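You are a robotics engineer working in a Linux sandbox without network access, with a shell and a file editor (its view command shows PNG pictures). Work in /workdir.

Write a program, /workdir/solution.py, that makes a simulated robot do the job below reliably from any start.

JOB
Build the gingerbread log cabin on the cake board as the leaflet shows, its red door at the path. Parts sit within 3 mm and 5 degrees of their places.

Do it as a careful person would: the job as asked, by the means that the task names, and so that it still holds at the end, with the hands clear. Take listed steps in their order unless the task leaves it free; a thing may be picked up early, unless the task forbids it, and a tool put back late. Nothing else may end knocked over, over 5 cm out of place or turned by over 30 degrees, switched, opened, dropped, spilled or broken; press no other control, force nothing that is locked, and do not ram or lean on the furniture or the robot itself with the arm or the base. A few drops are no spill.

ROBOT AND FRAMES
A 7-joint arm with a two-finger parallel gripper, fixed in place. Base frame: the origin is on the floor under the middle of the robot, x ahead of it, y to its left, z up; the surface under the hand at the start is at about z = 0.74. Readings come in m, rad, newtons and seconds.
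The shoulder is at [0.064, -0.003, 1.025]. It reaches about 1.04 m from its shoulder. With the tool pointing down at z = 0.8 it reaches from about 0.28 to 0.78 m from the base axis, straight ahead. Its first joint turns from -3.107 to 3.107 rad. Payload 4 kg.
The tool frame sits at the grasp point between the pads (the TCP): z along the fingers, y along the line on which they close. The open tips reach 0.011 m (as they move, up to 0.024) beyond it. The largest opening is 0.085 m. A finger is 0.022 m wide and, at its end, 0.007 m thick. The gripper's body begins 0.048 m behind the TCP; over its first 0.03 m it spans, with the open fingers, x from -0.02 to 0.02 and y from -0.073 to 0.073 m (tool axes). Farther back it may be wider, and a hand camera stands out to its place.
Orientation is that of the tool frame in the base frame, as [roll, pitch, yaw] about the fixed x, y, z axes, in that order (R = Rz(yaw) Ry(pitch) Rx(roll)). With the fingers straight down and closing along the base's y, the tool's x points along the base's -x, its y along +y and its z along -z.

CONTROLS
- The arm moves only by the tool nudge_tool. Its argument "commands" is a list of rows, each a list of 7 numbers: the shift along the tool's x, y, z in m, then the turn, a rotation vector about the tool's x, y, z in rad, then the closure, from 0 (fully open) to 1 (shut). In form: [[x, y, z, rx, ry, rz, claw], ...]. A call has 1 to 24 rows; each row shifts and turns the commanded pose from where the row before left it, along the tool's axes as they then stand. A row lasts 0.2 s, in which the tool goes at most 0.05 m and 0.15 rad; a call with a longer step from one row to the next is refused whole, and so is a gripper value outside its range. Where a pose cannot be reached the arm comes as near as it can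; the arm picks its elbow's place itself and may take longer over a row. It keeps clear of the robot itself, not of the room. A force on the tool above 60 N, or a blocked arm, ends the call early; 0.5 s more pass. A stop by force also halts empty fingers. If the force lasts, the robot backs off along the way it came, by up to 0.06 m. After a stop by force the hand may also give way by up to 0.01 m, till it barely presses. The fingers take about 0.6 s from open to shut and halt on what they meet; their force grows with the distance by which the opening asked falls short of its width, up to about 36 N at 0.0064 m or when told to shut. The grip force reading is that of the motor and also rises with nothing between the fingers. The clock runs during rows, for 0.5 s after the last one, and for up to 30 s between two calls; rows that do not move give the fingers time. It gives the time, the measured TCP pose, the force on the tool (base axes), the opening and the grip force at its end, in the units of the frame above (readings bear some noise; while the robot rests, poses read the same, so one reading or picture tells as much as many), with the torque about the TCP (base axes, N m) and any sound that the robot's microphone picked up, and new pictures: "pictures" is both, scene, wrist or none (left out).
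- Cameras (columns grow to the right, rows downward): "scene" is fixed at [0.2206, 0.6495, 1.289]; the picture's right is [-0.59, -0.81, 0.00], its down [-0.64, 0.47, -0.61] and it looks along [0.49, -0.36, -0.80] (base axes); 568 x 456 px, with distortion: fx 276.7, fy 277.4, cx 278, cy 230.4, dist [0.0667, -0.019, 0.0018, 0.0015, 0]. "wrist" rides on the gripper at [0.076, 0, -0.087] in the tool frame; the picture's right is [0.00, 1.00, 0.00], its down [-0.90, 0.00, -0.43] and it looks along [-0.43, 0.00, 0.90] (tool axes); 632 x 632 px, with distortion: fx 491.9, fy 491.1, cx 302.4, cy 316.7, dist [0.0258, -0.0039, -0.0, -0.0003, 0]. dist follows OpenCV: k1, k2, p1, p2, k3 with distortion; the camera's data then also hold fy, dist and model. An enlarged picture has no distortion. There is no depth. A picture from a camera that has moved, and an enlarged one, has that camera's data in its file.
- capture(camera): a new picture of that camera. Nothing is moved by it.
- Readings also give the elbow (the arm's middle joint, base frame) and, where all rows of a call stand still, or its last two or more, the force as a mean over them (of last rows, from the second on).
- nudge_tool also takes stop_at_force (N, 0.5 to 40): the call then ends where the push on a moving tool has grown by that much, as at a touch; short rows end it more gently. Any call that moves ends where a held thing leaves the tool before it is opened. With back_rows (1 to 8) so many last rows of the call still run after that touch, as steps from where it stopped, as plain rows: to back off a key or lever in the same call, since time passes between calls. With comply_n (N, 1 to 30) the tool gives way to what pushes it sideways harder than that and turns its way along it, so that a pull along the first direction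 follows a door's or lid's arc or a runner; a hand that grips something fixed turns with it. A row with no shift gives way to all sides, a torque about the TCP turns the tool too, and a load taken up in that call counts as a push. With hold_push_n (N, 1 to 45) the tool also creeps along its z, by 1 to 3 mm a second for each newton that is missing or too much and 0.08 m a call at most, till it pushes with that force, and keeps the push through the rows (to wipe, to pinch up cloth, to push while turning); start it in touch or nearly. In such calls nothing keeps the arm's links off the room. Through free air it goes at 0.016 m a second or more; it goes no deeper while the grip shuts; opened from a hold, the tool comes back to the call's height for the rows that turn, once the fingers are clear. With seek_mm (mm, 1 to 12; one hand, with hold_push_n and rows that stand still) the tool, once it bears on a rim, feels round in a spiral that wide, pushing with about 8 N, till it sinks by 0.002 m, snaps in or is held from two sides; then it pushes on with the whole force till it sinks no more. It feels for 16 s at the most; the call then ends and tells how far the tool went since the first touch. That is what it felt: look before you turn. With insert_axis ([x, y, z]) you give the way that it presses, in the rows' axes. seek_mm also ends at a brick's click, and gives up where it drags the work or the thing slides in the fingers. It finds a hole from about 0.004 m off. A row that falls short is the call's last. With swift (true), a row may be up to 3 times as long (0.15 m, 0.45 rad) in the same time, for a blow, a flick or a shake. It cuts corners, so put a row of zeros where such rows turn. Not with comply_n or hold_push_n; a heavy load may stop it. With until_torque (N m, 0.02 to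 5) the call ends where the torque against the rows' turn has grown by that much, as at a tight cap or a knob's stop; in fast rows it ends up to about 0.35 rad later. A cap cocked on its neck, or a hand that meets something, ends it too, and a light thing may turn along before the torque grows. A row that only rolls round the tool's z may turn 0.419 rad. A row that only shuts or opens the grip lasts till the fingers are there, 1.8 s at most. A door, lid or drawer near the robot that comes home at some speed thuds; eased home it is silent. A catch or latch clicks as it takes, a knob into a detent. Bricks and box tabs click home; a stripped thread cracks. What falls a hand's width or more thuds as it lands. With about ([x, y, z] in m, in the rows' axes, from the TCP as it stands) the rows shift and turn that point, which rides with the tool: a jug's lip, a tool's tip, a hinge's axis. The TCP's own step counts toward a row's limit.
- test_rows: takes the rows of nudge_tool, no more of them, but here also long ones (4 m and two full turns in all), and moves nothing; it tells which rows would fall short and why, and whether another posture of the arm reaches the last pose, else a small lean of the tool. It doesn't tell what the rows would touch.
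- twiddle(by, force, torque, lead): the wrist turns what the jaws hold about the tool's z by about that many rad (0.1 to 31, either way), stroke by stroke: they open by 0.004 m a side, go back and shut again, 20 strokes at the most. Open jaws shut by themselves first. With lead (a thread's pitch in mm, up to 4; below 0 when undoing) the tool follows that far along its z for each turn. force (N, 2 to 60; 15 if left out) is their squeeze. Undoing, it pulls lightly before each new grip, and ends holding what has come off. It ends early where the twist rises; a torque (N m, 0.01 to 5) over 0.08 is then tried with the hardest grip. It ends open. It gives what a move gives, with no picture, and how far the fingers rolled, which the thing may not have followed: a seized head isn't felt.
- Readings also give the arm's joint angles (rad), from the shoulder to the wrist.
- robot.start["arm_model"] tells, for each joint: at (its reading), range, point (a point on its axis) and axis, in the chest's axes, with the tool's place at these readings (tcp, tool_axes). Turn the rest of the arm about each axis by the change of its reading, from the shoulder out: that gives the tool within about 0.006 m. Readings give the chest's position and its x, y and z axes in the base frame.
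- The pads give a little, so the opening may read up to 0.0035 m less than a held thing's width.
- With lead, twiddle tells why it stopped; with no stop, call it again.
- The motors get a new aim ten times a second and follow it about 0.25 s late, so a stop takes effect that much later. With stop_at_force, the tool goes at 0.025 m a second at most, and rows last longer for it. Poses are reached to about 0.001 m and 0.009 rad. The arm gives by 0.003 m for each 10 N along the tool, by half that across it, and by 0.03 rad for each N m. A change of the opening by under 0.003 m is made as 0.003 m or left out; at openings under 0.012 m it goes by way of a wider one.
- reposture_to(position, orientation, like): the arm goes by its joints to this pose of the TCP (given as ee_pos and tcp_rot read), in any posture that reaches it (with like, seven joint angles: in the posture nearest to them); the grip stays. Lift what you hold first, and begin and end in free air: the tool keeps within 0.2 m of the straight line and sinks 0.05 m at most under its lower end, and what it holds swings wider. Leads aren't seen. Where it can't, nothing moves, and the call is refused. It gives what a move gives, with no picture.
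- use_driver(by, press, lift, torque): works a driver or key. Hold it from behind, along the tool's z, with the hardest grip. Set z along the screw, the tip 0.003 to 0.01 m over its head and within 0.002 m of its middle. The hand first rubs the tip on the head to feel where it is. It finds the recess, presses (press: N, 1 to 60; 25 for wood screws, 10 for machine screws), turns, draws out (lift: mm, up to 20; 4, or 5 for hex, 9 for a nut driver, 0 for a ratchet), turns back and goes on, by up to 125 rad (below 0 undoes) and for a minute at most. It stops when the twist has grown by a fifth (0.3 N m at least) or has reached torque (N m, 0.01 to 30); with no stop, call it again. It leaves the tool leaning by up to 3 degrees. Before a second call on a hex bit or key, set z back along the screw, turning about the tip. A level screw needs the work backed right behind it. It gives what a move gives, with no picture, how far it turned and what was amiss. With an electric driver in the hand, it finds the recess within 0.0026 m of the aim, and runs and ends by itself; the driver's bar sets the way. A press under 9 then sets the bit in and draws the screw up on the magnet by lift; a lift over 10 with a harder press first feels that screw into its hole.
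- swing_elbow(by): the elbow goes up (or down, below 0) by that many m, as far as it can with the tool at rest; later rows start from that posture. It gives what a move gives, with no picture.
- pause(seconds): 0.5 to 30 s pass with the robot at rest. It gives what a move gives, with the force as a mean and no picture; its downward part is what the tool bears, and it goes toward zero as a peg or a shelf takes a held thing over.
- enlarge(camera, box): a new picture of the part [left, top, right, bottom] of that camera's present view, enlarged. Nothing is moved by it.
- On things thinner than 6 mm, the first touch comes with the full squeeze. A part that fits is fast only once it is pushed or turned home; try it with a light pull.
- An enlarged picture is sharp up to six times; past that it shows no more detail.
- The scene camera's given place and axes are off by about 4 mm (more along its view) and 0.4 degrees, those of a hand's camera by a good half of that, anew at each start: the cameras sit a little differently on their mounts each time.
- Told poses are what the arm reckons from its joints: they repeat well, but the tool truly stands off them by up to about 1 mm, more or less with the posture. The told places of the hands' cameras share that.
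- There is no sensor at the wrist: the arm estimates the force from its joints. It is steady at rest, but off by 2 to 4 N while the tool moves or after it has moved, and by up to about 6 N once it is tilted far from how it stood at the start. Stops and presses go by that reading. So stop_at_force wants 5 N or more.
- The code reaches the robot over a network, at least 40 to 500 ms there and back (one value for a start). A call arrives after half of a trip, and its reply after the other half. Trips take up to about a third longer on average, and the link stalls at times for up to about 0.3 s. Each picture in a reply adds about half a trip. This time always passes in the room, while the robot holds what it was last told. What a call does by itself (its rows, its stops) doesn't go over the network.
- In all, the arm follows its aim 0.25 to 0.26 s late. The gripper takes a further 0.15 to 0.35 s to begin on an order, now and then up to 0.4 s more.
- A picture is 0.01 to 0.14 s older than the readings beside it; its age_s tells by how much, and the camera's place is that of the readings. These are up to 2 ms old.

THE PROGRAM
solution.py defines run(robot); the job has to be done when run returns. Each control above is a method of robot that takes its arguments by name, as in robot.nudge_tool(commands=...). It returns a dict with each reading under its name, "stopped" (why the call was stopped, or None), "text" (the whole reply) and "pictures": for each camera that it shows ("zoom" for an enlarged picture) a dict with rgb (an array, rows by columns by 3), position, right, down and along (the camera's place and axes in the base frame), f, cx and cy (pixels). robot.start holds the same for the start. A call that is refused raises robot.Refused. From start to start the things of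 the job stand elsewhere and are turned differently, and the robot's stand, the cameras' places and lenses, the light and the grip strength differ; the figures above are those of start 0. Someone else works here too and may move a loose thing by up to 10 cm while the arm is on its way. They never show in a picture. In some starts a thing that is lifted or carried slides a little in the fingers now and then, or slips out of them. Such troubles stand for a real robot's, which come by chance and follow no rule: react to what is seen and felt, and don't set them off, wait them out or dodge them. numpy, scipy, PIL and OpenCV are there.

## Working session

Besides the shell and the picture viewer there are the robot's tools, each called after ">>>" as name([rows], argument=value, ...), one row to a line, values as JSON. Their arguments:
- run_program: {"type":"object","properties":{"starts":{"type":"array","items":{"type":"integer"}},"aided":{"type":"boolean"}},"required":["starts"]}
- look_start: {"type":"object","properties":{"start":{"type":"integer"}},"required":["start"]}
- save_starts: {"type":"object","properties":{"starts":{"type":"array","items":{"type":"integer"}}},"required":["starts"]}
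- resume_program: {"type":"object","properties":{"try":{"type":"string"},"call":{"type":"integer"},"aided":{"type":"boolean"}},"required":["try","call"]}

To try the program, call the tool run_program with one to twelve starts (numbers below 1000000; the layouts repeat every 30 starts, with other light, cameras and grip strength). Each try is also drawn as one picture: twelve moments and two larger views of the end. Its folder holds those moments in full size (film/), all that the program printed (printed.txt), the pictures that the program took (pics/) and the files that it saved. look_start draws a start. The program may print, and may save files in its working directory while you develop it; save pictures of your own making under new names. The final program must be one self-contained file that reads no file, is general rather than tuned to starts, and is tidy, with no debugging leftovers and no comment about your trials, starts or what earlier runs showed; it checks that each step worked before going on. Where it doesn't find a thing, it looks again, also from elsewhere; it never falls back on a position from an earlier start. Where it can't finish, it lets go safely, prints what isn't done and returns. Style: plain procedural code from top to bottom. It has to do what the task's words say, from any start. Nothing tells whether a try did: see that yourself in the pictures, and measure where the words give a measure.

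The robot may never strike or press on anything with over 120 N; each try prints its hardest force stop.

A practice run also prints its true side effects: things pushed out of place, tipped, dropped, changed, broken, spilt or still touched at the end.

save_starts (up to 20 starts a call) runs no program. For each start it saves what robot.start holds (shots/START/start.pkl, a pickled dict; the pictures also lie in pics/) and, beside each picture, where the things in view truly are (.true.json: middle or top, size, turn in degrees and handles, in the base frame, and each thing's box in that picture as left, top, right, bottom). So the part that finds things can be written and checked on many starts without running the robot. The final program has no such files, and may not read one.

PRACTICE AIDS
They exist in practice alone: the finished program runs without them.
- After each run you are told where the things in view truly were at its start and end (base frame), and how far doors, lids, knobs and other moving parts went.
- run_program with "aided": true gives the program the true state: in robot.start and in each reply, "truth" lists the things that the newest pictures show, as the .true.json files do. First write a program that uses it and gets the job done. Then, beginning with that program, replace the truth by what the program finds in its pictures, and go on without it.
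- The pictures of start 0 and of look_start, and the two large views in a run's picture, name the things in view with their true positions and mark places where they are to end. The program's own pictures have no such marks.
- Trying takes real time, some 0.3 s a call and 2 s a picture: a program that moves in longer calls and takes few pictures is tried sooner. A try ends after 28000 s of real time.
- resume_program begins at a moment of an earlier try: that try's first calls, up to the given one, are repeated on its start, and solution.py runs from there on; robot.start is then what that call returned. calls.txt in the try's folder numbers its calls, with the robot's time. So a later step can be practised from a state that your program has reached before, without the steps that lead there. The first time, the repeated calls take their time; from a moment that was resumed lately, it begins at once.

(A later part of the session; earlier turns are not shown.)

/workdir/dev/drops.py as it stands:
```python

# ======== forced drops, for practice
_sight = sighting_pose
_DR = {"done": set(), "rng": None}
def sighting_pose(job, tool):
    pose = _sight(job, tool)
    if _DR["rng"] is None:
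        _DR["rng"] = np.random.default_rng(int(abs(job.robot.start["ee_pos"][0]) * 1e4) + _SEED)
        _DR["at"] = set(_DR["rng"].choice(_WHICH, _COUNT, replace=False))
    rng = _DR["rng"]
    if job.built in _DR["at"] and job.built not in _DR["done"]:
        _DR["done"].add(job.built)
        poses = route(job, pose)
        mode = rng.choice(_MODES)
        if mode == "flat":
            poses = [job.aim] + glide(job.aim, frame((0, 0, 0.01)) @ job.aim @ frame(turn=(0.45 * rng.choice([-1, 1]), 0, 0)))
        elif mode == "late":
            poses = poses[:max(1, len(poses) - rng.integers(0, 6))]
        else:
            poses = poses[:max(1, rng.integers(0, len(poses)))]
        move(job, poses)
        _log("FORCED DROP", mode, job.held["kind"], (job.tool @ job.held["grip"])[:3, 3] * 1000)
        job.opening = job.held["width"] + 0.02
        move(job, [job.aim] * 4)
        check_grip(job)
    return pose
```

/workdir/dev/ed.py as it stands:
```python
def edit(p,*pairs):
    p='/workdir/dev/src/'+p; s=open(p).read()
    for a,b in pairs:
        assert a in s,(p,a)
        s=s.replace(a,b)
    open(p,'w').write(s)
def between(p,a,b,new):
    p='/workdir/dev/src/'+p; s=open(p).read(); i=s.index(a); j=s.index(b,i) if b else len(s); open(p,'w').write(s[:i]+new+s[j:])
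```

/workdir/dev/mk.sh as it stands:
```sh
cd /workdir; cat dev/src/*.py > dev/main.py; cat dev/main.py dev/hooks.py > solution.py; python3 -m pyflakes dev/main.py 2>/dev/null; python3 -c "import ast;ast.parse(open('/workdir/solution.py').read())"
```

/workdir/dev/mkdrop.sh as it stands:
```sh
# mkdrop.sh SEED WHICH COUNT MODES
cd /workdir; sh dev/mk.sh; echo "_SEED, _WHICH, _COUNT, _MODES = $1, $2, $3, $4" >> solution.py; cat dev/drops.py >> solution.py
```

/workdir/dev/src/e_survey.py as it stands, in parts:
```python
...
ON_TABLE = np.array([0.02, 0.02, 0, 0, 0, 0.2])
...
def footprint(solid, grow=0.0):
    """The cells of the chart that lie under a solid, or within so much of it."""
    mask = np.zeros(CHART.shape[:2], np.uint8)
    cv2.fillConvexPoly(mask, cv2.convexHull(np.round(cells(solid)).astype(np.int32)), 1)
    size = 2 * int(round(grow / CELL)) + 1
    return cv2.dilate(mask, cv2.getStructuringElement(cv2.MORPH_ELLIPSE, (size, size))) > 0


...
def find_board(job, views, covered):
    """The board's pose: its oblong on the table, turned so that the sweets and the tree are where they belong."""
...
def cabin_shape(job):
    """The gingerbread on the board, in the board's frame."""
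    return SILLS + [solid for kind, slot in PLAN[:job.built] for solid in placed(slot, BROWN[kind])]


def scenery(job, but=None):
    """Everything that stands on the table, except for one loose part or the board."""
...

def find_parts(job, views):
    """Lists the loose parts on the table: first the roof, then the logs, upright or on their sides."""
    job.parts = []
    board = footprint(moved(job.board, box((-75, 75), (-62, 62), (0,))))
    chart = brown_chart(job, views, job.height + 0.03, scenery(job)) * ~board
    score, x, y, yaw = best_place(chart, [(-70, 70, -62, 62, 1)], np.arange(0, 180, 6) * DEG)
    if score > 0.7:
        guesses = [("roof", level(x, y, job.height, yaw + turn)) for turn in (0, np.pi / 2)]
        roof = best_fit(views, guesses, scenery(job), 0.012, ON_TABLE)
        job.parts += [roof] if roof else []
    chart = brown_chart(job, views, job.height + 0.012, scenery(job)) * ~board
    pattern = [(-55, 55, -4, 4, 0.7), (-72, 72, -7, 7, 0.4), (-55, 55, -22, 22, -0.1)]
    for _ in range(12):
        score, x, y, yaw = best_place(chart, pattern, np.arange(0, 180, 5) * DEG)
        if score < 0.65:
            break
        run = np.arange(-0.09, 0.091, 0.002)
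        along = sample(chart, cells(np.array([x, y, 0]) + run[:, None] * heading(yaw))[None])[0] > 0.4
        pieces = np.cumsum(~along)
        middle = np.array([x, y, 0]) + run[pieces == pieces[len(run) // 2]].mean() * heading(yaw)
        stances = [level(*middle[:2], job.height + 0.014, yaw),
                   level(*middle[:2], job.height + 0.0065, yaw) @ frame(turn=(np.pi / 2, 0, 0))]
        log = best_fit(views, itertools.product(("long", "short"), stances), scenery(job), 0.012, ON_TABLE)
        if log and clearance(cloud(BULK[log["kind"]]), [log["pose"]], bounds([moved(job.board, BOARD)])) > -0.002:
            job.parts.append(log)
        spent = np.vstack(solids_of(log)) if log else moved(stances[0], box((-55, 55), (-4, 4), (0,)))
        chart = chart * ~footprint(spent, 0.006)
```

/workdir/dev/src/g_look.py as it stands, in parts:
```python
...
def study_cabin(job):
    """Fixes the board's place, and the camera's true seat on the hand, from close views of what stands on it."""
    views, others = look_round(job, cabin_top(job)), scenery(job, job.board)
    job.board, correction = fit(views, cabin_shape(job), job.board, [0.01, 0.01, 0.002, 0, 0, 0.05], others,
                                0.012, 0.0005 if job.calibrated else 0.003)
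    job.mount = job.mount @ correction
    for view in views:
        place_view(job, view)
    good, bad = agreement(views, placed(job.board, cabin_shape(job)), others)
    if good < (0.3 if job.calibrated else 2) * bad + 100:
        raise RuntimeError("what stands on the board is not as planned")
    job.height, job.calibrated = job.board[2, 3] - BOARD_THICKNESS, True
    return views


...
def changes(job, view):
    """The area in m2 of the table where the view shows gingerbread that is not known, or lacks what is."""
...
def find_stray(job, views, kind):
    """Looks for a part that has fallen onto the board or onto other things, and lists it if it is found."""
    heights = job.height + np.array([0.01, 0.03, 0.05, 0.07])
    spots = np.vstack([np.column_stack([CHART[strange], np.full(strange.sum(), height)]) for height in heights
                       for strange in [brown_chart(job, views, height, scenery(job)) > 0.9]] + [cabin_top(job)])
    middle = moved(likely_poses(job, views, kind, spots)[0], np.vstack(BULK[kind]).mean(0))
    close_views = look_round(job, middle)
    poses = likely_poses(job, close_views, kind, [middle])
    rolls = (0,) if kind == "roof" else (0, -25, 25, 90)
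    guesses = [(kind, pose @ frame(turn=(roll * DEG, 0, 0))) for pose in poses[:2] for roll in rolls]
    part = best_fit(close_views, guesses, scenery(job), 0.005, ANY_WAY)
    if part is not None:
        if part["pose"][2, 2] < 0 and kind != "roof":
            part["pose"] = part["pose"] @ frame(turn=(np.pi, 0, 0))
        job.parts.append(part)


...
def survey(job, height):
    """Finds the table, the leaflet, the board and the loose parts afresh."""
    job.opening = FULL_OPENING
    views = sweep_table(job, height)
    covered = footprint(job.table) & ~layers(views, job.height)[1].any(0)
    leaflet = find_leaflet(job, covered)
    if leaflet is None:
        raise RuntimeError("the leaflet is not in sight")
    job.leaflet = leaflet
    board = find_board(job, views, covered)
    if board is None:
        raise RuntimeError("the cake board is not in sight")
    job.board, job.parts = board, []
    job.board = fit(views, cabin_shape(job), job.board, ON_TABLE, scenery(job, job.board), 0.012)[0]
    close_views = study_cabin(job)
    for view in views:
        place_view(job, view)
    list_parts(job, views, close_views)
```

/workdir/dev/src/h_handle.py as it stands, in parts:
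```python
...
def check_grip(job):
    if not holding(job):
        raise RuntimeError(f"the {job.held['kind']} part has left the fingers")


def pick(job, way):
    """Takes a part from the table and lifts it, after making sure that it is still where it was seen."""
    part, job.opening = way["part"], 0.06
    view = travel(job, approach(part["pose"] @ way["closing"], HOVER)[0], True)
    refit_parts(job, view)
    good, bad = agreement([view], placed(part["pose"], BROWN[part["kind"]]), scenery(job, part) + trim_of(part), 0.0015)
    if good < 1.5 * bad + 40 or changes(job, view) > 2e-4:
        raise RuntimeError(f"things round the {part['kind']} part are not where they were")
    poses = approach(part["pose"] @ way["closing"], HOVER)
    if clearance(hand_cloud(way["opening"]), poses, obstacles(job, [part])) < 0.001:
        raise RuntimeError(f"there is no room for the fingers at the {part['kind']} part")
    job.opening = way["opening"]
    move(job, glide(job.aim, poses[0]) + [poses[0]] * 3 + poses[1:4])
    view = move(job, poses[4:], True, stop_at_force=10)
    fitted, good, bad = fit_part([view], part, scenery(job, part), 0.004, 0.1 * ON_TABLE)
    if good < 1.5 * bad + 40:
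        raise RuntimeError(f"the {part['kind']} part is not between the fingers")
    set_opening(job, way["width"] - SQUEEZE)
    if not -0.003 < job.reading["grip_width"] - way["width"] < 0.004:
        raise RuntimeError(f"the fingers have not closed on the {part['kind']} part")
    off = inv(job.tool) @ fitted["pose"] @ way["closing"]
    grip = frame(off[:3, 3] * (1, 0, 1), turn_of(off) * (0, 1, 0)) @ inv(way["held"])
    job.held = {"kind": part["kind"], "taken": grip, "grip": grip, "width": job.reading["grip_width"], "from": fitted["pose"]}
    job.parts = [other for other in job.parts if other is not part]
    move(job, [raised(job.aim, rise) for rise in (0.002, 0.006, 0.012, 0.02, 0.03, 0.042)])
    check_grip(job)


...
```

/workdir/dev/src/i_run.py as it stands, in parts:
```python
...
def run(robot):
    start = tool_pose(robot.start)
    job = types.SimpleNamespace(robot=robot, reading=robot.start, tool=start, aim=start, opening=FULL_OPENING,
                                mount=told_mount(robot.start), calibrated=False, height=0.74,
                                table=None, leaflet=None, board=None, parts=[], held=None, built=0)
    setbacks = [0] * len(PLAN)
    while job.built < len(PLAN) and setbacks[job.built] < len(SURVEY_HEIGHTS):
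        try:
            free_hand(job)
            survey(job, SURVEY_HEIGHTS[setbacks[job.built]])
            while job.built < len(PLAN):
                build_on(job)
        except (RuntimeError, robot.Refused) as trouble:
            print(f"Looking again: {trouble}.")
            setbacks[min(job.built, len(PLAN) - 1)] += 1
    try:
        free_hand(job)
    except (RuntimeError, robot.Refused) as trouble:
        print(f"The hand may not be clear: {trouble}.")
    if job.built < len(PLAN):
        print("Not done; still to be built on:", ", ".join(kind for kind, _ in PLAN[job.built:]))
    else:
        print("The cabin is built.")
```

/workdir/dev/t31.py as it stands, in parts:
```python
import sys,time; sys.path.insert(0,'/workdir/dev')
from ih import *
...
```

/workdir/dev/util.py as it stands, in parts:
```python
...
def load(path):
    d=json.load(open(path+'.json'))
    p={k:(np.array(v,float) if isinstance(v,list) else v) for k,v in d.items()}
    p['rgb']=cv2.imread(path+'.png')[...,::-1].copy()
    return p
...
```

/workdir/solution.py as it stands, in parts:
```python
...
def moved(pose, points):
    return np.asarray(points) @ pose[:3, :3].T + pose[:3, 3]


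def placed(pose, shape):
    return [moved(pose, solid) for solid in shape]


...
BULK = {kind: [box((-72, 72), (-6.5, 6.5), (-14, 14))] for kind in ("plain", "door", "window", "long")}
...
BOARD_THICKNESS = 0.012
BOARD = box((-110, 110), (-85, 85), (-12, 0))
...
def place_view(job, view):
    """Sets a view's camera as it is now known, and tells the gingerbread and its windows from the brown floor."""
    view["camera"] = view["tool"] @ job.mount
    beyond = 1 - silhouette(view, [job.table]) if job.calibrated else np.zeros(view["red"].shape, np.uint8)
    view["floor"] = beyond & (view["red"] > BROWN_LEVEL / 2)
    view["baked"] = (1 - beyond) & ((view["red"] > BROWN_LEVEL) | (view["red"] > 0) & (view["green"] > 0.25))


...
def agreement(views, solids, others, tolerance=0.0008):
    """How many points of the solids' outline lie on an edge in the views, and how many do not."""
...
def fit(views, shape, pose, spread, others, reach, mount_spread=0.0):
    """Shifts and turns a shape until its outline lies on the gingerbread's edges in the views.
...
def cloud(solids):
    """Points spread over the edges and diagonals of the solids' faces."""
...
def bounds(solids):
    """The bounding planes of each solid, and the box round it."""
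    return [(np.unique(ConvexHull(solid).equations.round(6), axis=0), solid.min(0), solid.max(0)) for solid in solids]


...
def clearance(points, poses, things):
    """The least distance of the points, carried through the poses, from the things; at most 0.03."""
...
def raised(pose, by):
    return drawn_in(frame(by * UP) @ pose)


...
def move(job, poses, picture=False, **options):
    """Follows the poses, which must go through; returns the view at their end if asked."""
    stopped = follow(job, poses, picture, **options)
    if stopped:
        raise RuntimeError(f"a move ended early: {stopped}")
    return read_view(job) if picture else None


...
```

```bash
cd /workdir; cat > /tmp/e1.py <<'EOF'
import sys; sys.path.insert(0,'/workdir/dev')
from ed import *
edit('e_survey.py',
('''def find_parts(job, views):
''','''def lies_flat(job, part):
    """Whether a part can rest on the table as fitted: clear of the board, and not belied by a closer view."""
    return (part is not None and all(norm(spot - part["pose"][:3, 3]) > 0.015 for spot in job.belied)
            and clearance(cloud(BULK[part["kind"]]), [part["pose"]], bounds([moved(job.board, BOARD)])) > -0.002)


def find_parts(job, views):
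'''),
('''        job.parts += [roof] if roof else []
''','''        if lies_flat(job, roof):
            job.parts.append(roof)
'''),
('''        if log and clearance(cloud(BULK[log["kind"]]), [log["pose"]], bounds([moved(job.board, BOARD)])) > -0.002:
''','''        if lies_flat(job, log):
'''))
edit('g_look.py',
('''    job.board, correction = fit(views, cabin_shape(job), job.board, [0.01, 0.01, 0.002, 0, 0, 0.05], others,
                                0.012, 0.0005 if job.calibrated else 0.003)
    job.mount = job.mount @ correction
    for view in views:
        place_view(job, view)
    good, bad = agreement(views, placed(job.board, cabin_shape(job)), others)
    if good < (0.3 if job.calibrated else 2) * bad + 100:
        raise RuntimeError("what stands on the board is not as planned")
    job.height, job.calibrated = job.board[2, 3] - BOARD_THICKNESS, True
    return views
''','''    board, correction = fit(views, cabin_shape(job), job.board, [0.01, 0.01, 0.002, 0, 0, 0.05], others,
                            0.012, 0.0005 if job.calibrated else 0.003)
    corrected = [{**view, "camera": view["camera"] @ correction} for view in views]
    good, bad = agreement(corrected, placed(board, cabin_shape(job)), others)
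    if good > 2 * bad + 100:
        job.board, job.height = board, board[2, 3] - BOARD_THICKNESS
        job.mount, job.calibrated = job.mount @ correction, True
    elif not job.calibrated:
        raise RuntimeError("what stands on the board is not as expected")
    return views
'''),
('''    job.leaflet = leaflet
    board = find_board(job, views, covered)
    if board is None:
        raise RuntimeError("the cake board is not in sight")
    job.board, job.parts = board, []
    job.board = fit(views, cabin_shape(job), job.board, ON_TABLE, scenery(job, job.board), 0.012)[0]
    close_views = study_cabin(job)
    for view in views:
''','''    job.leaflet = leaflet
    if not job.calibrated or covered[footprint(moved(job.board, BOARD))].mean() < 0.93:
        board = find_board(job, views, covered)
        if board is None:
            raise RuntimeError("the cake board is not in sight")
        job.board = board
        job.board = fit(views, cabin_shape(job), board, ON_TABLE, scenery(job, board), 0.012)[0]
    job.parts = []
    close_views = study_cabin(job)
    for view in views + close_views:
'''),
('''(0, -25, 25, 90)''','''(0, -20, 20, -40, 40, 90)'''))
edit('h_handle.py',
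('''    if good < 1.5 * bad + 40 or changes(job, view) > 2e-4:
        raise RuntimeError(f"things round the {part['kind']} part are not where they were")
''','''    if good < 1.5 * bad + 40:
        job.belied.append(part["pose"][:3, 3])
        raise RuntimeError(f"the {part['kind']} part does not lie as it was seen")
    if changes(job, view) > 2e-4:
        raise RuntimeError(f"things round the {part['kind']} part are not where they were")
'''))
edit('i_run.py',('parts=[], held=None','parts=[], belied=[], held=None'))
s=open('/workdir/dev/drops.py').read()
s=s.replace('''        move(job, [job.aim] * 4)
        check_grip(job)''','''        move(job, [job.aim] * 4)
        job.opening = job.held["width"] - 0.004
        move(job, [raised(job.aim, r) for r in (0.005, 0.012, 0.02, 0.03, 0.03, 0.03, 0.03)][:4] if 0 else [job.aim] * 5)
        check_grip(job)''').replace("[raised(job.aim, r) for r in (0.005, 0.012, 0.02, 0.03, 0.03, 0.03, 0.03)][:4] if 0 else ","")
open('/workdir/dev/drops.py','w').write(s)
EOF
python3 /tmp/e1.py; sed -i 's/(0, -25, 25, 90)/(0, -20, 20, -40, 40, 90)/' dev/t31.py; sh dev/mkdrop.sh 1 "[6]" 1 "['late','any']"; python3 -c "import ast;ast.parse(open('solution.py').read())"; python3 dev/t31.py 018_start37:1; tail -12 solution.py; cat dev/t26.py | head -30
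```

```text
018_start37:1 short 3v 0.9s [ 0.5 -0.1  0.9] tilt 50/90 yaw 79/77 -> [ 0.3 -0.1  0. ] tilt 90/90 yaw 77/77 623/13
        elif mode == "late":
            poses = poses[:max(1, len(poses) - rng.integers(0, 6))]
        else:
            poses = poses[:max(1, rng.integers(0, len(poses)))]
        move(job, poses)
        _log("FORCED DROP", mode, job.held["kind"], (job.tool @ job.held["grip"])[:3, 3] * 1000)
        job.opening = job.held["width"] + 0.02
        move(job, [job.aim] * 4)
        job.opening = job.held["width"] - 0.004
        move(job, [job.aim] * 5)
        check_grip(job)
    return pose
import sys; sys.path.insert(0,'/workdir/dev')
from ih import *
np.set_printoptions(precision=2,suppress=True,linewidth=220)
def shrink(job):
    T,a,b=table_frame(job); job.table=moved(T,np.array([(-1,-1,0),(-1,1,0),(1,1,0),(1,-1,0)])*(a-.005,b-.005,0))
for run in sys.argv[1:]:
    for k in range(len(pickle.load(open(f'runs/{run}/find_parts.pkl','rb')))):
        job,(views,)=state(run,'find_parts',k); shrink(job)
        for v in views: place_view(job,v)
        find_parts(job,views)
        print(run,k,"; ".join(f"{p['kind']} {(p['pose'][:2,3]*1000).round()}"+" flat"*int(p['pose'][2,2]<.5) for p in job.parts))
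```

```bash
cd /workdir; cat > /tmp/e1.py <<'EOF'
import sys; sys.path.insert(0,'/workdir/dev')
from ed import *
edit('g_look.py',
('''    job.leaflet = leaflet
    if not''','''    job.leaflet, job.parts = leaflet, []
    if not'''),
('''    job.parts = []
    close_views = study''','''    close_views = study'''))
EOF
python3 /tmp/e1.py; sh dev/mkdrop.sh 1 "[6]" 1 "['late','any']"; python3 -c "import ast;ast.parse(open('solution.py').read())"; tail -22 dev/src/g_look.py
```

```text
        raise RuntimeError("the long logs cannot be told apart")


def survey(job, height):
    """Finds the table, the leaflet, the board and the loose parts afresh."""
    job.opening = FULL_OPENING
    views = sweep_table(job, height)
    covered = footprint(job.table) & ~layers(views, job.height)[1].any(0)
    leaflet = find_leaflet(job, covered)
    if leaflet is None:
        raise RuntimeError("the leaflet is not in sight")
    job.leaflet, job.parts = leaflet, []
    if not job.calibrated or covered[footprint(moved(job.board, BOARD))].mean() < 0.93:
        board = find_board(job, views, covered)
        if board is None:
            raise RuntimeError("the cake board is not in sight")
        job.board = board
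        job.board = fit(views, cabin_shape(job), board, ON_TABLE, scenery(job, board), 0.012)[0]
    close_views = study_cabin(job)
    for view in views + close_views:
        place_view(job, view)
    list_parts(job, views, close_views)
```

>>> run_program(starts=[39,40,42,44,45,46,47,48], aided=true)

```text
start 39: the program ran to its end; ended at 382 s after 125 calls; force stops 0; side effects: none; picture: runs/026_start39/film.png
truly, at the start (base frame, m): cake board middle [0.525, 0.281, 0.764], turned -132.0 degrees; door log middle [0.344, 0.456, 0.754], turned -50.0 degrees; long log middle [0.588, 0.082, 0.754], turned -38.0 degrees; short log middle [0.33, 0.626, 0.754], turned -136.0 degrees; window log middle [0.305, 0.392, 0.754], turned 144.0 degrees; short log middle [0.756, -0.052, 0.754], turned -150.0 degrees; window log middle [0.462, 0.564, 0.754], turned -153.0 degrees; cabin roof middle [0.743, 0.089, 0.784], turned -133.0 degrees; cabin leaflet middle [0.677, 0.394, 0.888], turned -45.0 degrees
truly, at the end (base frame, m): cake board middle [0.525, 0.281, 0.764], turned -132.0 degrees; door log middle [0.498, 0.305, 0.766], turned -132.0 degrees; short log middle [0.559, 0.319, 0.78], turned 138.0 degrees; short log middle [0.492, 0.244, 0.78], turned 138.0 degrees; window log middle [0.499, 0.305, 0.794], turned -132.0 degrees; cabin roof middle [0.525, 0.281, 0.838], turned -132.0 degrees; cabin leaflet middle [0.677, 0.394, 0.888], turned -45.0 degrees
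Looking again: the roof part has left the fingers.
The cabin is built.

start 40: the program ran to its end; ended at 404 s after 132 calls; force stops 0; side effects: none; picture: runs/026_start40/film.png
truly, at the start (base frame, m): cake board middle [0.582, 0.325, 0.764], turned -44.0 degrees; door log middle [0.389, 0.442, 0.754], turned -40.0 degrees; long log middle [0.652, 0.111, 0.754], turned 135.0 degrees; short log middle [0.308, 0.552, 0.754], turned 51.0 degrees; window log middle [0.315, 0.414, 0.754], turned -30.0 degrees; short log middle [0.787, -0.019, 0.754], turned 52.0 degrees; window log middle [0.454, 0.54, 0.754], turned -52.0 degrees; cabin roof middle [0.767, 0.137, 0.784], turned -49.0 degrees; cabin leaflet middle [0.724, 0.42, 0.888], turned -46.0 degrees
truly, at the end (base frame, m): cake board middle [0.582, 0.325, 0.764], turned -44.0 degrees; door log middle [0.557, 0.299, 0.766], turned 136.0 degrees; long log middle [0.607, 0.351, 0.766], turned -44.0 degrees; short log middle [0.546, 0.36, 0.78], turned 46.0 degrees; window log middle [0.557, 0.3, 0.794], turned 136.0 degrees; window log middle [0.606, 0.351, 0.794], turned 136.0 degrees; cabin roof middle [0.581, 0.326, 0.838], turned 136.0 degrees; cabin leaflet middle [0.724, 0.42, 0.888], turned -46.0 degrees
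Looking again: the roof part has left the fingers.
The cabin is built.

start 42: the program ran to its end; ended at 392 s after 133 calls; force stops 0; side effects: none; picture: runs/026_start42/film.png
truly, at the start (base frame, m): cake board middle [0.566, 0.221, 0.764], turned -31.0 degrees; door log middle [0.386, 0.365, 0.754], turned -44.0 degrees; long log middle [0.71, -0.072, 0.754], turned 135.0 degrees; short log middle [0.317, 0.514, 0.754], turned 31.0 degrees; window log middle [0.333, 0.333, 0.754], turned -46.0 degrees; short log middle [0.89, 0.007, 0.754], turned -130.0 degrees; window log middle [0.427, 0.466, 0.754], turned -170.0 degrees; cabin roof middle [0.735, 0.067, 0.784], turned -34.0 degrees
truly, at the end (base frame, m): cake board middle [0.566, 0.221, 0.764], turned -31.0 degrees; short log middle [0.523, 0.247, 0.78], turned 59.0 degrees; window log middle [0.548, 0.191, 0.794], turned 149.0 degrees; window log middle [0.584, 0.252, 0.794], turned 149.0 degrees; cabin roof middle [0.566, 0.221, 0.838], turned -31.0 degrees; cabin leaflet middle [0.735, 0.323, 0.888], turned -42.0 degrees
Looking again: the roof part has left the fingers.
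The cabin is built.

start 44: the program ran to its end; ended at 327 s after 112 calls; force stops 0; side effects: none; picture: runs/026_start44/film.png
truly, at the start (base frame, m): cake board middle [0.582, 0.188, 0.764], turned -60.0 degrees; door log middle [0.423, 0.341, 0.754], turned -45.0 degrees; long log middle [0.764, -0.132, 0.754], turned 144.0 degrees; short log middle [0.402, 0.561, 0.754], turned 91.0 degrees; window log middle [0.419, 0.393, 0.754], turned -45.0 degrees; short log middle [0.885, -0.084, 0.754], turned 33.0 degrees; window log middle [0.504, 0.487, 0.754], turned -127.0 degrees; cabin roof middle [0.774, 0.04, 0.784], turned 168.0 degrees
truly, at the end (base frame, m): cake board middle [0.582, 0.188, 0.764], turned -60.0 degrees; door log middle [0.55, 0.17, 0.766], turned 120.0 degrees; long log middle [0.613, 0.205, 0.766], turned -60.0 degrees; short log middle [0.557, 0.231, 0.78], turned 30.0 degrees; window log middle [0.612, 0.204, 0.794], turned 120.0 degrees; short log middle [0.606, 0.144, 0.78], turned -151.0 degrees; window log middle [0.551, 0.169, 0.794], turned 120.0 degrees; cabin roof middle [0.582, 0.186, 0.838], turned 120.0 degrees; cabin leaflet middle [0.744, 0.323, 0.888], turned -45.0 degrees
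The cabin is built.

start 45: the program ran to its end; ended at 406 s after 130 calls; force stops 0; side effects: none; picture: runs/026_start45/film.png
truly, at the start (base frame, m): cake board middle [0.611, 0.28, 0.764], turned -50.0 degrees; door log middle [0.41, 0.443, 0.754], turned -33.0 degrees; long log middle [0.693, 0.02, 0.754], turned -54.0 degrees; short log middle [0.312, 0.603, 0.754], turned -43.0 degrees; window log middle [0.367, 0.378, 0.754], turned -19.0 degrees; short log middle [0.847, -0.039, 0.754], turned 32.0 degrees; window log middle [0.436, 0.516, 0.754], turned 116.0 degrees; cabin roof middle [0.759, 0.131, 0.784], turned 140.0 degrees
truly, at the end (base frame, m): cake board middle [0.611, 0.28, 0.764], turned -50.0 degrees; door log middle [0.584, 0.257, 0.766], turned 130.0 degrees; long log middle [0.639, 0.303, 0.766], turned 130.0 degrees; short log middle [0.58, 0.318, 0.78], turned -140.0 degrees; window log middle [0.585, 0.257, 0.794], turned 130.0 degrees; window log middle [0.639, 0.302, 0.794], turned -50.0 degrees; cabin roof middle [0.612, 0.279, 0.838], turned 130.0 degrees; cabin leaflet middle [0.737, 0.402, 0.888], turned -46.0 degrees
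Looking again: the roof part has left the fingers.
The cabin is built.

start 46: the program ran to its end; ended at 364 s after 128 calls; force stops 0; side effects: none; picture: runs/026_start46/film.png
truly, at the start (base frame, m): cake board middle [0.61, 0.25, 0.764], turned -48.0 degrees; door log middle [0.439, 0.392, 0.754], turned -43.0 degrees; long log middle [0.702, 0.011, 0.754], turned -46.0 degrees; short log middle [0.424, 0.573, 0.754], turned 26.0 degrees; window log middle [0.396, 0.362, 0.754], turned -49.0 degrees; short log middle [0.904, -0.057, 0.754], turned -164.0 degrees; window log middle [0.469, 0.445, 0.754], turned -45.0 degrees; cabin roof middle [0.83, 0.086, 0.784], turned -38.0 degrees; cabin leaflet middle [0.745, 0.398, 0.888], turned -45.0 degrees
truly, at the end (base frame, m): cake board middle [0.61, 0.25, 0.764], turned -48.0 degrees; long log middle [0.637, 0.274, 0.766], turned 132.0 degrees; short log middle [0.577, 0.287, 0.78], turned 42.0 degrees; window log middle [0.584, 0.226, 0.794], turned 131.0 degrees; window log middle [0.637, 0.273, 0.794], turned 131.0 degrees; cabin roof middle [0.61, 0.249, 0.838], turned -49.0 degrees; cabin leaflet middle [0.745, 0.398, 0.888], turned -45.0 degrees
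Looking again: the roof part has left the fingers.
The cabin is built.

start 47: the program ran to its end; ended at 420 s after 140 calls; force stops 0; side effects: none; picture: runs/026_start47/film.png
truly, at the start (base frame, m): cake board middle [0.514, 0.322, 0.764], turned -45.0 degrees; door log middle [0.298, 0.454, 0.754], turned -56.0 degrees; long log middle [0.501, 0.157, 0.754], turned -37.0 degrees; short log middle [0.199, 0.578, 0.754], turned -97.0 degrees; window log middle [0.268, 0.395, 0.754], turned -53.0 degrees; short log middle [0.751, 0.0, 0.754], turned -121.0 degrees; window log middle [0.331, 0.644, 0.754], turned 23.0 degrees; cabin roof middle [0.687, 0.131, 0.784], turned 46.0 degrees; cabin leaflet middle [0.646, 0.432, 0.888], turned -44.0 degrees
truly, at the end (base frame, m): cake board middle [0.463, 0.346, 0.764], turned -46.0 degrees; door log middle [0.438, 0.321, 0.766], turned 134.0 degrees; long log middle [0.489, 0.371, 0.766], turned -46.0 degrees; short log middle [0.429, 0.382, 0.78], turned -136.0 degrees; window log middle [0.489, 0.37, 0.794], turned 133.0 degrees; window log middle [0.438, 0.321, 0.794], turned -46.0 degrees; cabin roof middle [0.463, 0.345, 0.838], turned -46.0 degrees; cabin leaflet middle [0.646, 0.432, 0.888], turned -44.0 degrees
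Looking again: the cabin does not stand as expected.
The cabin is built.

start 48: the program ran to its end; ended at 440 s after 155 calls; force stops 0; side effects: none; picture: runs/026_start48/film.png
truly, at the start (base frame, m): cake board middle [0.501, 0.31, 0.764], turned -52.0 degrees; door log middle [0.296, 0.426, 0.754], turned 122.0 degrees; long log middle [0.619, 0.097, 0.754], turned 130.0 degrees; short log middle [0.191, 0.558, 0.754], turned -157.0 degrees; window log middle [0.198, 0.419, 0.754], turned -36.0 degrees; short log middle [0.836, 0.073, 0.754], turned -134.0 degrees; window log middle [0.306, 0.61, 0.754], turned -50.0 degrees; cabin roof middle [0.726, 0.131, 0.784], turned -39.0 degrees; inner lid middle [-0.05, 0.763, 0.747], turned -45.0 degrees
truly, at the end (base frame, m): cake board middle [0.501, 0.31, 0.764], turned -52.0 degrees; cabin roof middle [0.5, 0.309, 0.838], turned 127.0 degrees; cabin leaflet middle [0.62, 0.451, 0.888], turned -43.0 degrees
Looking again: the roof part has left the fingers.
The cabin is built.
```

```bash
cd /workdir; for r in 39 40 42 44 45 46 47 48; do echo "== $r"; grep -A40 "FORCED" runs/026_start$r/log.txt | grep -v "joints\|elbow" | cut -c1-175 | head -16; done
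```

```text
== 39
[ 96/p37  131s] FORCED DROP any roof [742.4  88.2 801.7]
[ 98/p37  132s] RAISED in seat : the roof part has left the fingers
[111/p45  148s] study 3 views board [525.2 281.2 753.3]mm [  -0.    -0.  -131.7]deg mount [ 0.2 -1.4  1.2]mm [ 0.1 -0.  -0.1]deg 2082/102
[111/p45  149s] survey built 6 roof [743.1  88.9] 47
[111/p45  149s] == next 6 roof final cost 0.2 pitch 20 skew [0. 0. 0.] open 39
[113/p46  151s]   changes 0 mm2 218/0
[117/p47  154s]   picked: moved [-0.5 -0.6  0. ] off plan [-0.7  0.   0.4]mm [ 0.  -0.1  0. ]deg width 0.0227 0.0227 force 14.6 [-0.1, 0.0, -1.0] 206/1
[118/p48  159s]   in hand [-0.1  0.1 -0. ]mm [ 0.2  0.1 -0. ]deg 19/105 20/103 21/109 TRUE [ 0.7  0.4 -1. ] tilt 0
[118/p48  159s]   cabin [ 1.1  0.2 -0.5]mm [-0.  -0.  -0.2]deg 250/88
[120/p48  162s] STOPPED stopped in row 11: force [-1.6, 0.7, 2.5] 0.0232 [0.5196, 0.2746, 0.89]
[120/p48  162s]   lowered to 5.6 off [ 0.6 -0. ] force [-1.6, 0.7, 2.5] [0.363, 0.51, -0.141, 1.81, -0.115, 0.494, 0.459]
[121/p48  166s]   lowered to -0.0 off [1.4 1.1] force [0.5, 1.1, 4.0] [0.363, 0.52, -0.145, 1.819, -0.113, 0.469, 0.461]
[124/p49  169s]   seated [-0.4  0.5 -0.3]mm [0.  0.1 0.1]deg 190/3 1
[125/p49  169s] end
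== 40
[ 99/p37  131s] FORCED DROP any roof [604.4 156.6 817.5]
[101/p37  132s] RAISED in seat : the roof part has left the fingers
[115/p45  147s] study 3 views board [583.3 324.6 752.1]mm [  0.    0.  -44.5]deg mount [ 1.1  0.8 -0.3]mm [ 0.   0.1 -0.1]deg 2097/87
[115/p45  153s]   UNSEATED [-2.2 -0.1 -1.3]mm [ 0.1 -3.7  0.7]deg 62/636 3
[119/p48  168s] STRAY roof [600.1 145.6 745.7]mm [   7.     3.5 -106.6]deg 389/27 390/32
[119/p48  168s] survey built 6 roof [600.1 145.6] -107
[119/p48  168s] == next 6 roof final cost 0.0 pitch 25 skew [-0.  0. -0.] open 39
[120/p49  170s]   changes 0 mm2 152/0
[124/p50  173s]   picked: moved [-0.1 -0.6 -0. ] off plan [-0.7 -0.  -0.3]mm [ 0.  -0.1 -0. ]deg width 0.0227 0.0227 force 21.8 [0.3, 0.8, -5.7] 171/0
[126/p51  176s]   in hand [0.7 0.4 1.9]mm [ 0.3 -0.1  0.3]deg 114/1 TRUE [-1.2 -0.9 -1.3] tilt 0
[126/p51  176s]   cabin [-0.6  0.6 -0.4]mm [-0.  0.  0.]deg 231/6
[128/p51  179s]   lowered to 1.2 off [-0.1  0.2] force [1.1, -3.2, 7.2] [0.234, 1.054, -0.347, 0.792, -0.11, 1.485, 1.944]
[131/p52  182s]   seated [-0.6 -0.1  0.2]mm [-0.1 -0.1  0.3]deg 183/1 1
[132/p52  182s] end
== 42
[102/p36  139s] FORCED DROP any roof [733.8  67.4 820.7]
[104/p36  141s] RAISED in seat : the roof part has left the fingers
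[118/p44  157s] study 3 views board [565.8 220.9 752.9]mm [  0.    0.  -31.2]deg mount [-0.9  1.4  2.4]mm [-0.  -0.2 -0. ]deg 2322/183
[118/p44  158s] survey built 6 roof [735.9  65.8] 146
[118/p44  158s] == next 6 roof final cost 0.0 pitch 25 skew [-0.  0. -0.] open 39
[121/p45  161s]   changes 0 mm2 207/1
[125/p46  165s]   picked: moved [ 0.1 -0.5 -0. ] off plan [ 0.5 -0.   0.4]mm [-0.   0.1 -0. ]deg width 0.023 0.023 force 8.1 [1.1, 2.7, -1.5] 193/0
[127/p47  168s]   in hand [0.1 0.2 0.1]mm [ 0.1 -0.1  0.2]deg 120/0 TRUE [-1.  -0.3 -1. ] tilt 0
[127/p47  168s]   cabin [-0.3 -0.1 -0.6]mm [ 0.1  0.  -0.1]deg 211/2
[129/p47  171s]   lowered to 0.8 off [ 0.4 -0.3] force [1.2, 2.2, 5.3] [1.0, 0.658, 0.553, 1.677, 0.101, 0.682, -1.197]
[132/p48  174s]   seated [0.8 0.1 0.3]mm [ 0.1 -0.1  0.2]deg 180/1 1
[133/p48  175s] end
== 44
[103/p38  147s] FORCED DROP late roof [597.2 203.2 832.2]
[106/p39  150s]   in hand [ -0.6  -0.  -23.5]mm [0.2 0.5 0.1]deg 25/107 59/83 154/8 TRUE [-1.2  0.7 -1.5] tilt 0
[106/p39  150s]   cabin [ 0.4 -0.2 -0.2]mm [ 0.  -0.1  0.1]deg 313/7
[108/p39  153s]   lowered to 0.2 off [ 0.7 -0. ] force [-0.8, 0.2, 5.4] [0.862, 0.737, 0.482, 1.396, 0.127, 1.059, -1.613]
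[111/p40  156s]   seated [ 0.7 -0.1 -0.1]mm [-0.1 -0.1 -0.2]deg 176/2 1
[112/p40  156s] end
== 45
[100/p37  137s] FORCED DROP any roof [757.8 131.4 802.4]
[102/p37  138s] RAISED in seat : the roof part has left the fingers
[116/p45  153s] study 3 views board [611.8 279.6 752.9]mm [  0.   0. -50.]deg mount [-2.3  2.   3.3]mm [ 0.2 -0.3  0. ]deg 2034/130
[116/p45  154s] survey built 6 roof [761.3 134.1] 139
[116/p45  154s] == next 6 roof final cost 0.0 pitch 25 skew [-0.  0. -0.] open 39
[118/p46  157s]   changes 0 mm2 205/0
[122/p47  160s]   picked: moved [-0.3  0.4 -0. ] off plan [ 0.  -0.  -0.6]mm [-0.  -0.1 -0. ]deg width 0.0232 0.0232 force 10.7 [1.3, 0.4, -0.4] 184/0
[124/p48  163s]   in hand [ 0.  -0.3  0.4]mm [-0.2 -0.   0. ]deg 120/0 TRUE [-1. -0. -1.] tilt 0
[124/p48  163s]   cabin [-0.6  0.2  0.2]mm [ 0.  -0.  -0.1]deg 211/1
[126/p48  166s]   lowered to 0.3 off [0.6 0.1] force [0.0, 1.4, 4.8] [0.859, 0.873, 0.34, 1.161, 0.197, 1.121, -1.597]
[129/p49  169s]   seated [0.9 0.1 0.2]mm [ 0.  -0.3  0. ]deg 185/0 1
[130/p49  170s] end
== 46
[ 99/p35  131s] FORCED DROP any roof [792.3 115.9 822. ]
[101/p35  132s] RAISED in seat : the roof part has left the fingers
[115/p43  147s] study 3 views board [610.8 249.1 750.4]mm [  0.    0.  -48.5]deg mount [ 1.7  2.6 -1.4]mm [-0.1 -0.1  0. ]deg 2031/218
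[115/p43  148s] survey built 6 roof [792.4 113. ] 141
[115/p43  148s] == next 6 roof final cost 0.0 pitch 25 skew [-0.  0. -0.] open 39
[117/p44  151s]   changes 0 mm2 204/0
[121/p45  154s]   picked: moved [-0.5 -0.3  0. ] off plan [-0.1 -0.   0.4]mm [-0.  -0.3 -0. ]deg width 0.0228 0.0228 force 14.6 [0.4, 0.4, 0.2] 211/0
[122/p46  156s]   in hand [ 0.5 -0.4  1.2]mm [-0.2 -0.2 -0. ]deg 125/0 TRUE [1.  0.2 1.1] tilt 0
[122/p46  157s]   cabin [ 0.1 -0.1 -0.1]mm [ 0.1 -0.  -0.1]deg 208/1
[124/p46  160s]   lowered to 0.9 off [ 0.6 -0.2] force [0.9, -0.4, 6.6] [0.923, 0.848, 0.517, 1.285, 0.075, 1.016, -1.466]
[127/p47  163s]   seated [0.3 0.  0.7]mm [-0.1  0.  -0.1]deg 179/0 1
[128/p47  164s] end
== 47
[130/p51  188s] FORCED DROP late roof [482.8 331.3 830.7]
[134/p52  193s]   in hand [  0.    0.1 -21.9]mm [ 0.2  0.  -0. ]deg 49/97 49/93 150/8 TRUE [ 0.6 -0.4 -1.5] tilt 0
[134/p52  193s]   cabin [ 0.5  0.1 -0.6]mm [ 0.1 -0.1 -0. ]deg 310/7
[136/p52  196s]   lowered to 0.9 off [0.4 1. ] force [-0.2, -0.5, 4.7] [1.232, 0.73, 0.471, 1.41, 0.138, 1.11, -1.737]
[139/p53  199s]   seated [ 0.4  0.6 -0.2]mm [ 0.  -0.4 -0.1]deg 169/5 1
[140/p53  199s] end
== 48
[118/p43  164s] FORCED DROP any roof [596.4 207.2 830.2]
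[120/p43  166s] RAISED in seat : the roof part has left the fingers
[133/p51  179s] study 3 views board [501.  310.3 752.4]mm [  0.    0.  -52.6]deg mount [-2.6  1.8  0.8]mm [-0.  0. -0.]deg 1784/258
[133/p51  185s]   UNSEATED [-0.4 -0.2  0.3]mm [ 0.1 -1.2 -0.2]deg 33/657 3
[139/p54  201s] STRAY roof [591.6 211.1 758.7]mm [ 12.4  15.9 -75. ]deg 504/57 503/62
[139/p54  201s] survey built 6 roof [591.6 211.1] -76 z759 up[-0.3  0.   0.9]
[139/p54  201s] == next 6 roof final cost 0.0 pitch 25 skew [ 0. -0.  0.] open 39
[142/p55  204s]   changes 0 mm2 161/3
[146/p56  207s]   picked: moved [-0.1  0.1  0. ] off plan [0.3 0.  0.1]mm [ 0.  -0.1  0. ]deg width 0.0233 0.0233 force 7.4 [0.9, 0.0, -1.2] 185/0
[148/p57  209s]   in hand [-0.   0.1  0.2]mm [ 0.1 -0.1 -0.1]deg 121/1 TRUE [ 0.3 -0.3 -0.5] tilt 0
[148/p57  209s]   cabin [-0.4 -0.2 -0.4]mm [ 0.  -0.  -0.3]deg 205/4
[150/p57  212s] STOPPED stopped in row 10: force [-0.7, -0.8, -0.3] 0.0233 [0.4945, 0.3179, 0.8895]
[150/p57  212s]   lowered to 6.5 off [ 0.3 -0.4] force [-0.7, -0.8, -0.3] [1.129, 0.77, 0.464, 1.398, 0.14, 1.089, -1.761]
[151/p57  215s]   lowered to -2.6 off [-0.5 -0.4] force [0.7, -0.2, -0.8] [1.117, 0.782, 0.456, 1.398, 0.124, 1.08, -1.759]
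[154/p58  217s]   seated [ 0.5 -1.2 -0.2]mm [-0.1 -0.1  0. ]deg 185/1 1
[155/p58  218s] end
```

View /workdir/runs/026_start47/film.png

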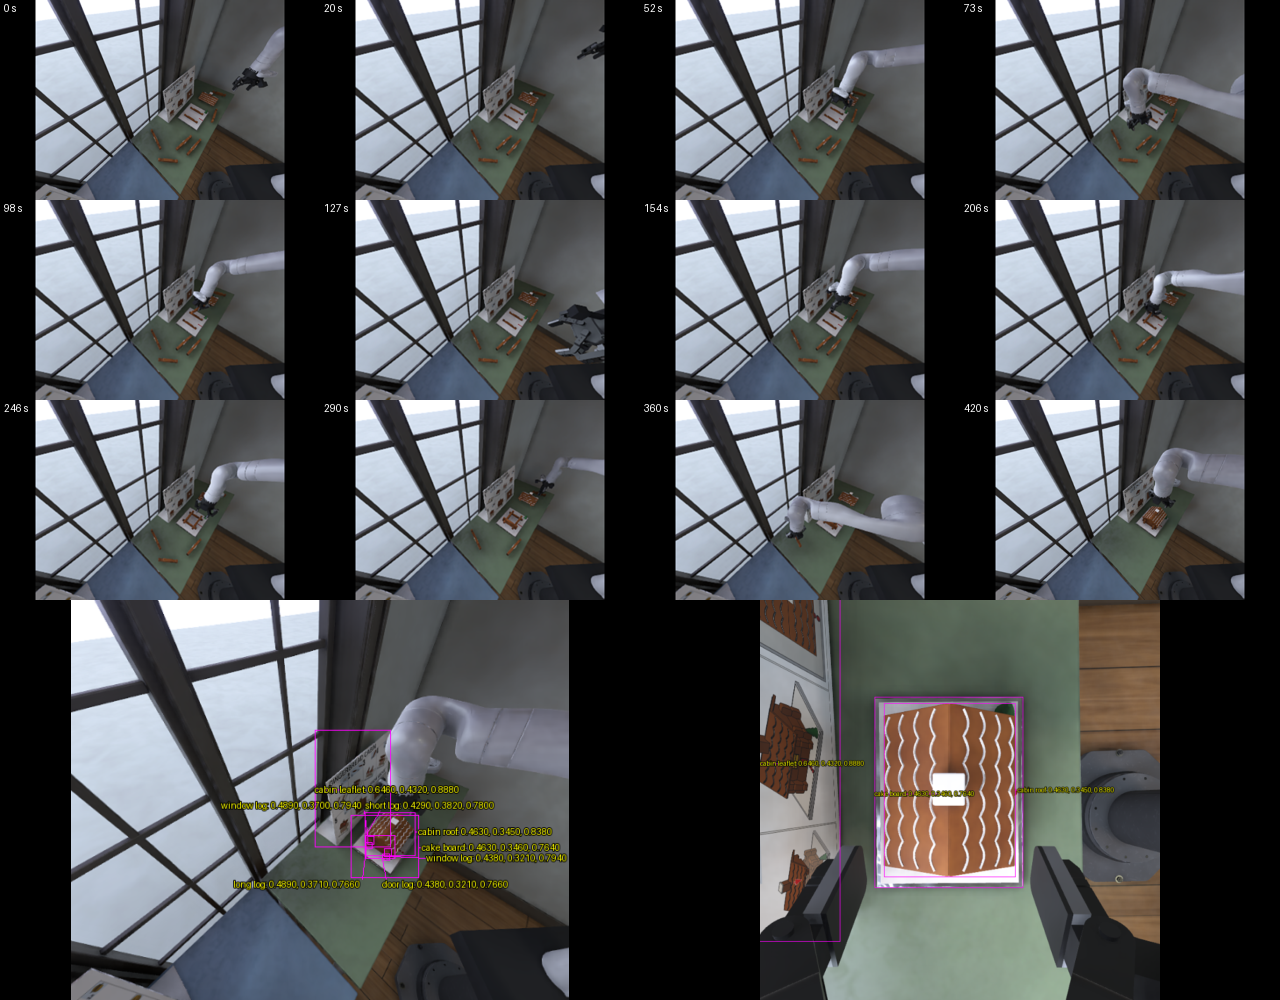

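```bash
cd /workdir; grep -v "joints\|elbow" runs/026_start47/log.txt | cut -c1-200 | head -24; python3 - <<'EOF'
import pickle
f=open('/workdir/runs/026_start47/rec.pkl','rb'); n=0; last=None
while True:
    try: name,kw,r=pickle.load(f)
    except EOFError: break
    t=r.get('truth'); 
    if t:
        t=t['things'] if isinstance(t,dict) else t
        b=[x for x in t if 'board' in x['name']]
        if b and n<30: print(n,name,r['time_s'],b[0]['centre'],r['ee_pos'],r.get('contact_force'))
    n+=1
EOF
```

```text
[ 17/p 9   26s] study 3 views board [514.6 321.7 752.6]mm [  0.    0.  -44.8]deg mount [ 1.5  0.  -0.5]mm [ 0.2 -0.1 -0.1]deg 1417/2
[ 23/p12   52s] survey built 0 roof [687.7 130.1] 46; plain [501.9 156.4] 143; door [298.7 454.5] 124; window [332.6 644.5] 23; window [269.6 396. ] 127; short [752.5   0.5] 58; short [199.2 579.6] 83
[ 23/p12   53s] == next 0 plain final cost 0.6 pitch 0 skew [0. 0. 0.] open 29
[ 24/p13   55s]   changes 0 mm2 445/0
[ 28/p14   58s]   picked: moved [-0.9  0.2  0. ] off plan [-0.8  0.   0. ]mm [0. 0. 0.]deg width 0.0124 0.0124 force 14.4 [-0.1, -0.2, -0.3] 441/0
[ 30/p15   63s]   in hand [-0.1  0.1 -0.6]mm [ 0.   0.4 -0.1]deg 86/112 91/89 92/104 TRUE [-1.2 -0.5 -0.5] tilt 0
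[ 30/p15   63s] RAISED in sight_cabin : the cabin does not stand as expected
[ 34/p15   68s]   lowered to -0.7 off [ 0.6 -0. ] force [0.1, -0.3, 4.7] [0.18, 0.764, -0.269, 1.773, 0.316, 0.646, 1.723]
[ 49/p23   86s] study 3 views board [464.2 345.8 752.7]mm [  0.   0. -46.]deg mount [ 1.9 -0.  -0.5]mm [ 0.2 -0.1 -0.1]deg 1423/0
[ 52/p25   97s] survey built 0 roof [688.5 129.9] 45; plain [498.8 162.8] 135; door [298.3 454.3] 124; window [332.4 644. ] 23; window [269.3 395.7] 127; short [752.3  -0.5] 59; short [200.3 578.5] 83
[ 52/p25   98s] == next 0 plain final cost 0.6 pitch 0 skew [0. 0. 0.] open 29
[ 53/p26  100s]   changes 0 mm2 448/0
[ 57/p27  103s]   picked: moved [ 0.   0.2 -0. ] off plan [-0.1  0.  -0.2]mm [0. 0. 0.]deg width 0.0124 0.0124 force 13.7 [1.0, -0.5, -0.9] 449/0
[ 59/p28  108s]   in hand [-0.2 -0.6 -0.3]mm [-0.  -0.4 -0. ]deg 140/0 TRUE [-0.4  0.1  0. ] tilt 0
[ 59/p28  108s]   cabin [-0.5 -0.3  0.1]mm [0. 0. 0.]deg 384/0
[ 61/p28  110s]   lowered to -0.8 off [-0.5  0.5] force [-0.8, 0.5, 3.6] [0.923, 0.904, 0.396, 1.389, -0.393, 0.925, -1.227]
[ 64/p29  113s]   seated [0.1 0.2 1.3]mm [ 0.2 -1.9 -0.2]deg 340/0 1
[ 64/p29  113s] == next 1 door final cost 0.6 pitch 0 skew [0. 0. 0.] open 29
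[ 66/p30  116s]   changes 0 mm2 449/0
[ 70/p31  119s]   picked: moved [ 0.5 -0.6  0. ] off plan [-0.6  0.   0.4]mm [0.  0.1 0. ]deg width 0.0129 0.0129 force 14.7 [1.1, -0.8, -1.1] 451/0
[ 72/p32  123s]   in hand [-0.1 -0.5 -0.4]mm [ 0.  -0.4 -0. ]deg 143/0 TRUE [ 0.2 -0.4 -0.2] tilt 0
[ 72/p32  123s]   cabin [-0.1 -0.1  0.1]mm [ 0.  -0.  -0.1]deg 499/0
[ 74/p32  125s]   lowered to -0.5 off [0.  0.3] force [-1.0, -0.1, 5.5] [0.988, 0.792, 0.466, 1.682, -0.476, 0.78, -1.101]
[ 77/p33  127s]   seated [ 0.7 -0.3  1.2]mm [ 0.1 -1.9 -0.2]deg 341/1 1
0 start 0.0 [0.514, 0.322, 0.764] [0.5399, 0.0653, 0.9979] [0.0, 0.0, 0.0]
1 nudge_tool 3.3 [0.514, 0.322, 0.764] [0.5399, 0.0652, 0.9979] [0.0, 0.0, 0.0]
2 nudge_tool 6.0 [0.514, 0.322, 0.764] [0.5393, 0.0655, 1.16] [0.3, -0.3, 0.4]
3 reposture_to 14.8 [0.514, 0.322, 0.764] [0.5016, 0.284, 1.1874] [1.9, -1.2, -1.9]
4 nudge_tool 16.1 [0.514, 0.322, 0.764] [0.5017, 0.2838, 1.1873] [1.9, -1.3, -1.8]
5 reposture_to 18.7 [0.514, 0.322, 0.764] [0.5839, 0.0108, 1.1871] [0.5, 0.0, -1.3]
6 nudge_tool 20.1 [0.514, 0.322, 0.764] [0.5838, 0.0113, 1.1873] [0.5, 0.0, -1.3]
7 reposture_to 23.5 [0.514, 0.322, 0.764] [0.2633, 0.2827, 1.1868] [1.5, -1.2, -0.6]
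8 nudge_tool 24.9 [0.514, 0.322, 0.764] [0.2637, 0.2828, 1.1868] [1.6, -1.3, -0.6]
9 reposture_to 27.1 [0.514, 0.322, 0.764] [0.2383, 0.4598, 1.187] [1.3, -1.7, 0.5]
10 nudge_tool 28.4 [0.514, 0.322, 0.764] [0.2387, 0.4594, 1.1873] [1.3, -1.8, 0.6]
11 reposture_to 30.2 [0.514, 0.322, 0.764] [0.1752, 0.3857, 1.1866] [1.2, -0.7, -1.0]
12 nudge_tool 31.6 [0.514, 0.322, 0.764] [0.1754, 0.386, 1.1871] [0.8, -0.4, -0.4]
13 reposture_to 35.9 [0.514, 0.322, 0.764] [0.6612, 0.0584, 1.1869] [0.9, 0.3, -1.3]
14 nudge_tool 37.2 [0.514, 0.322, 0.764] [0.6611, 0.0587, 1.187] [1.0, 0.2, -1.3]
15 nudge_tool 44.1 [0.514, 0.322, 0.764] [0.5188, 0.3093, 0.9052] [0.6, -0.4, 0.6]
16 nudge_tool 48.0 [0.514, 0.322, 0.764] [0.5227, 0.3287, 0.9048] [0.9, 0.7, -0.3]
17 nudge_tool 52.0 [0.514, 0.322, 0.764] [0.5034, 0.3314, 0.9047] [0.6, 0.0, -0.5]
18 swing_elbow 61.0 [0.514, 0.322, 0.764] [0.5036, 0.3313, 0.9049] [-0.5, -0.3, 0.8]
19 nudge_tool 66.5 [0.514, 0.322, 0.764] [0.3391, 0.567, 0.9058] [0.7, 0.0, -0.5]
20 nudge_tool 67.8 [0.514, 0.322, 0.764] [0.3312, 0.5772, 0.9045] [1.6, -0.1, -0.8]
21 swing_elbow 69.4 [0.514, 0.322, 0.764] [0.3313, 0.5773, 0.9049] [0.4, 0.1, -0.6]
22 nudge_tool 72.8 [0.514, 0.322, 0.764] [0.3393, 0.4971, 0.911] [-0.2, 0.5, 2.0]
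23 nudge_tool 77.2 [0.514, 0.322, 0.764] [0.5418, 0.1971, 0.911] [-1.0, 0.6, 0.8]
24 nudge_tool 82.3 [0.514, 0.322, 0.764] [0.5016, 0.156, 0.8607] [0.3, -0.3, 1.7]
25 nudge_tool 85.3 [0.474, 0.341, 0.764] [0.5018, 0.1572, 0.815] [-0.5, -0.2, 0.6]
26 nudge_tool 88.2 [0.463, 0.346, 0.764] [0.5017, 0.1564, 0.7705] [1.1, 0.0, 1.4]
27 nudge_tool 90.3 [0.463, 0.346, 0.764] [0.5018, 0.1564, 0.7706] [1.1, 0.0, 1.4]
28 nudge_tool 92.3 [0.463, 0.346, 0.764] [0.5015, 0.1567, 0.813] [-0.1, -0.2, -0.3]
29 nudge_tool 98.1 [0.463, 0.346, 0.764] [0.5154, 0.3064, 0.8506] [0.0, -0.6, 0.1]
```

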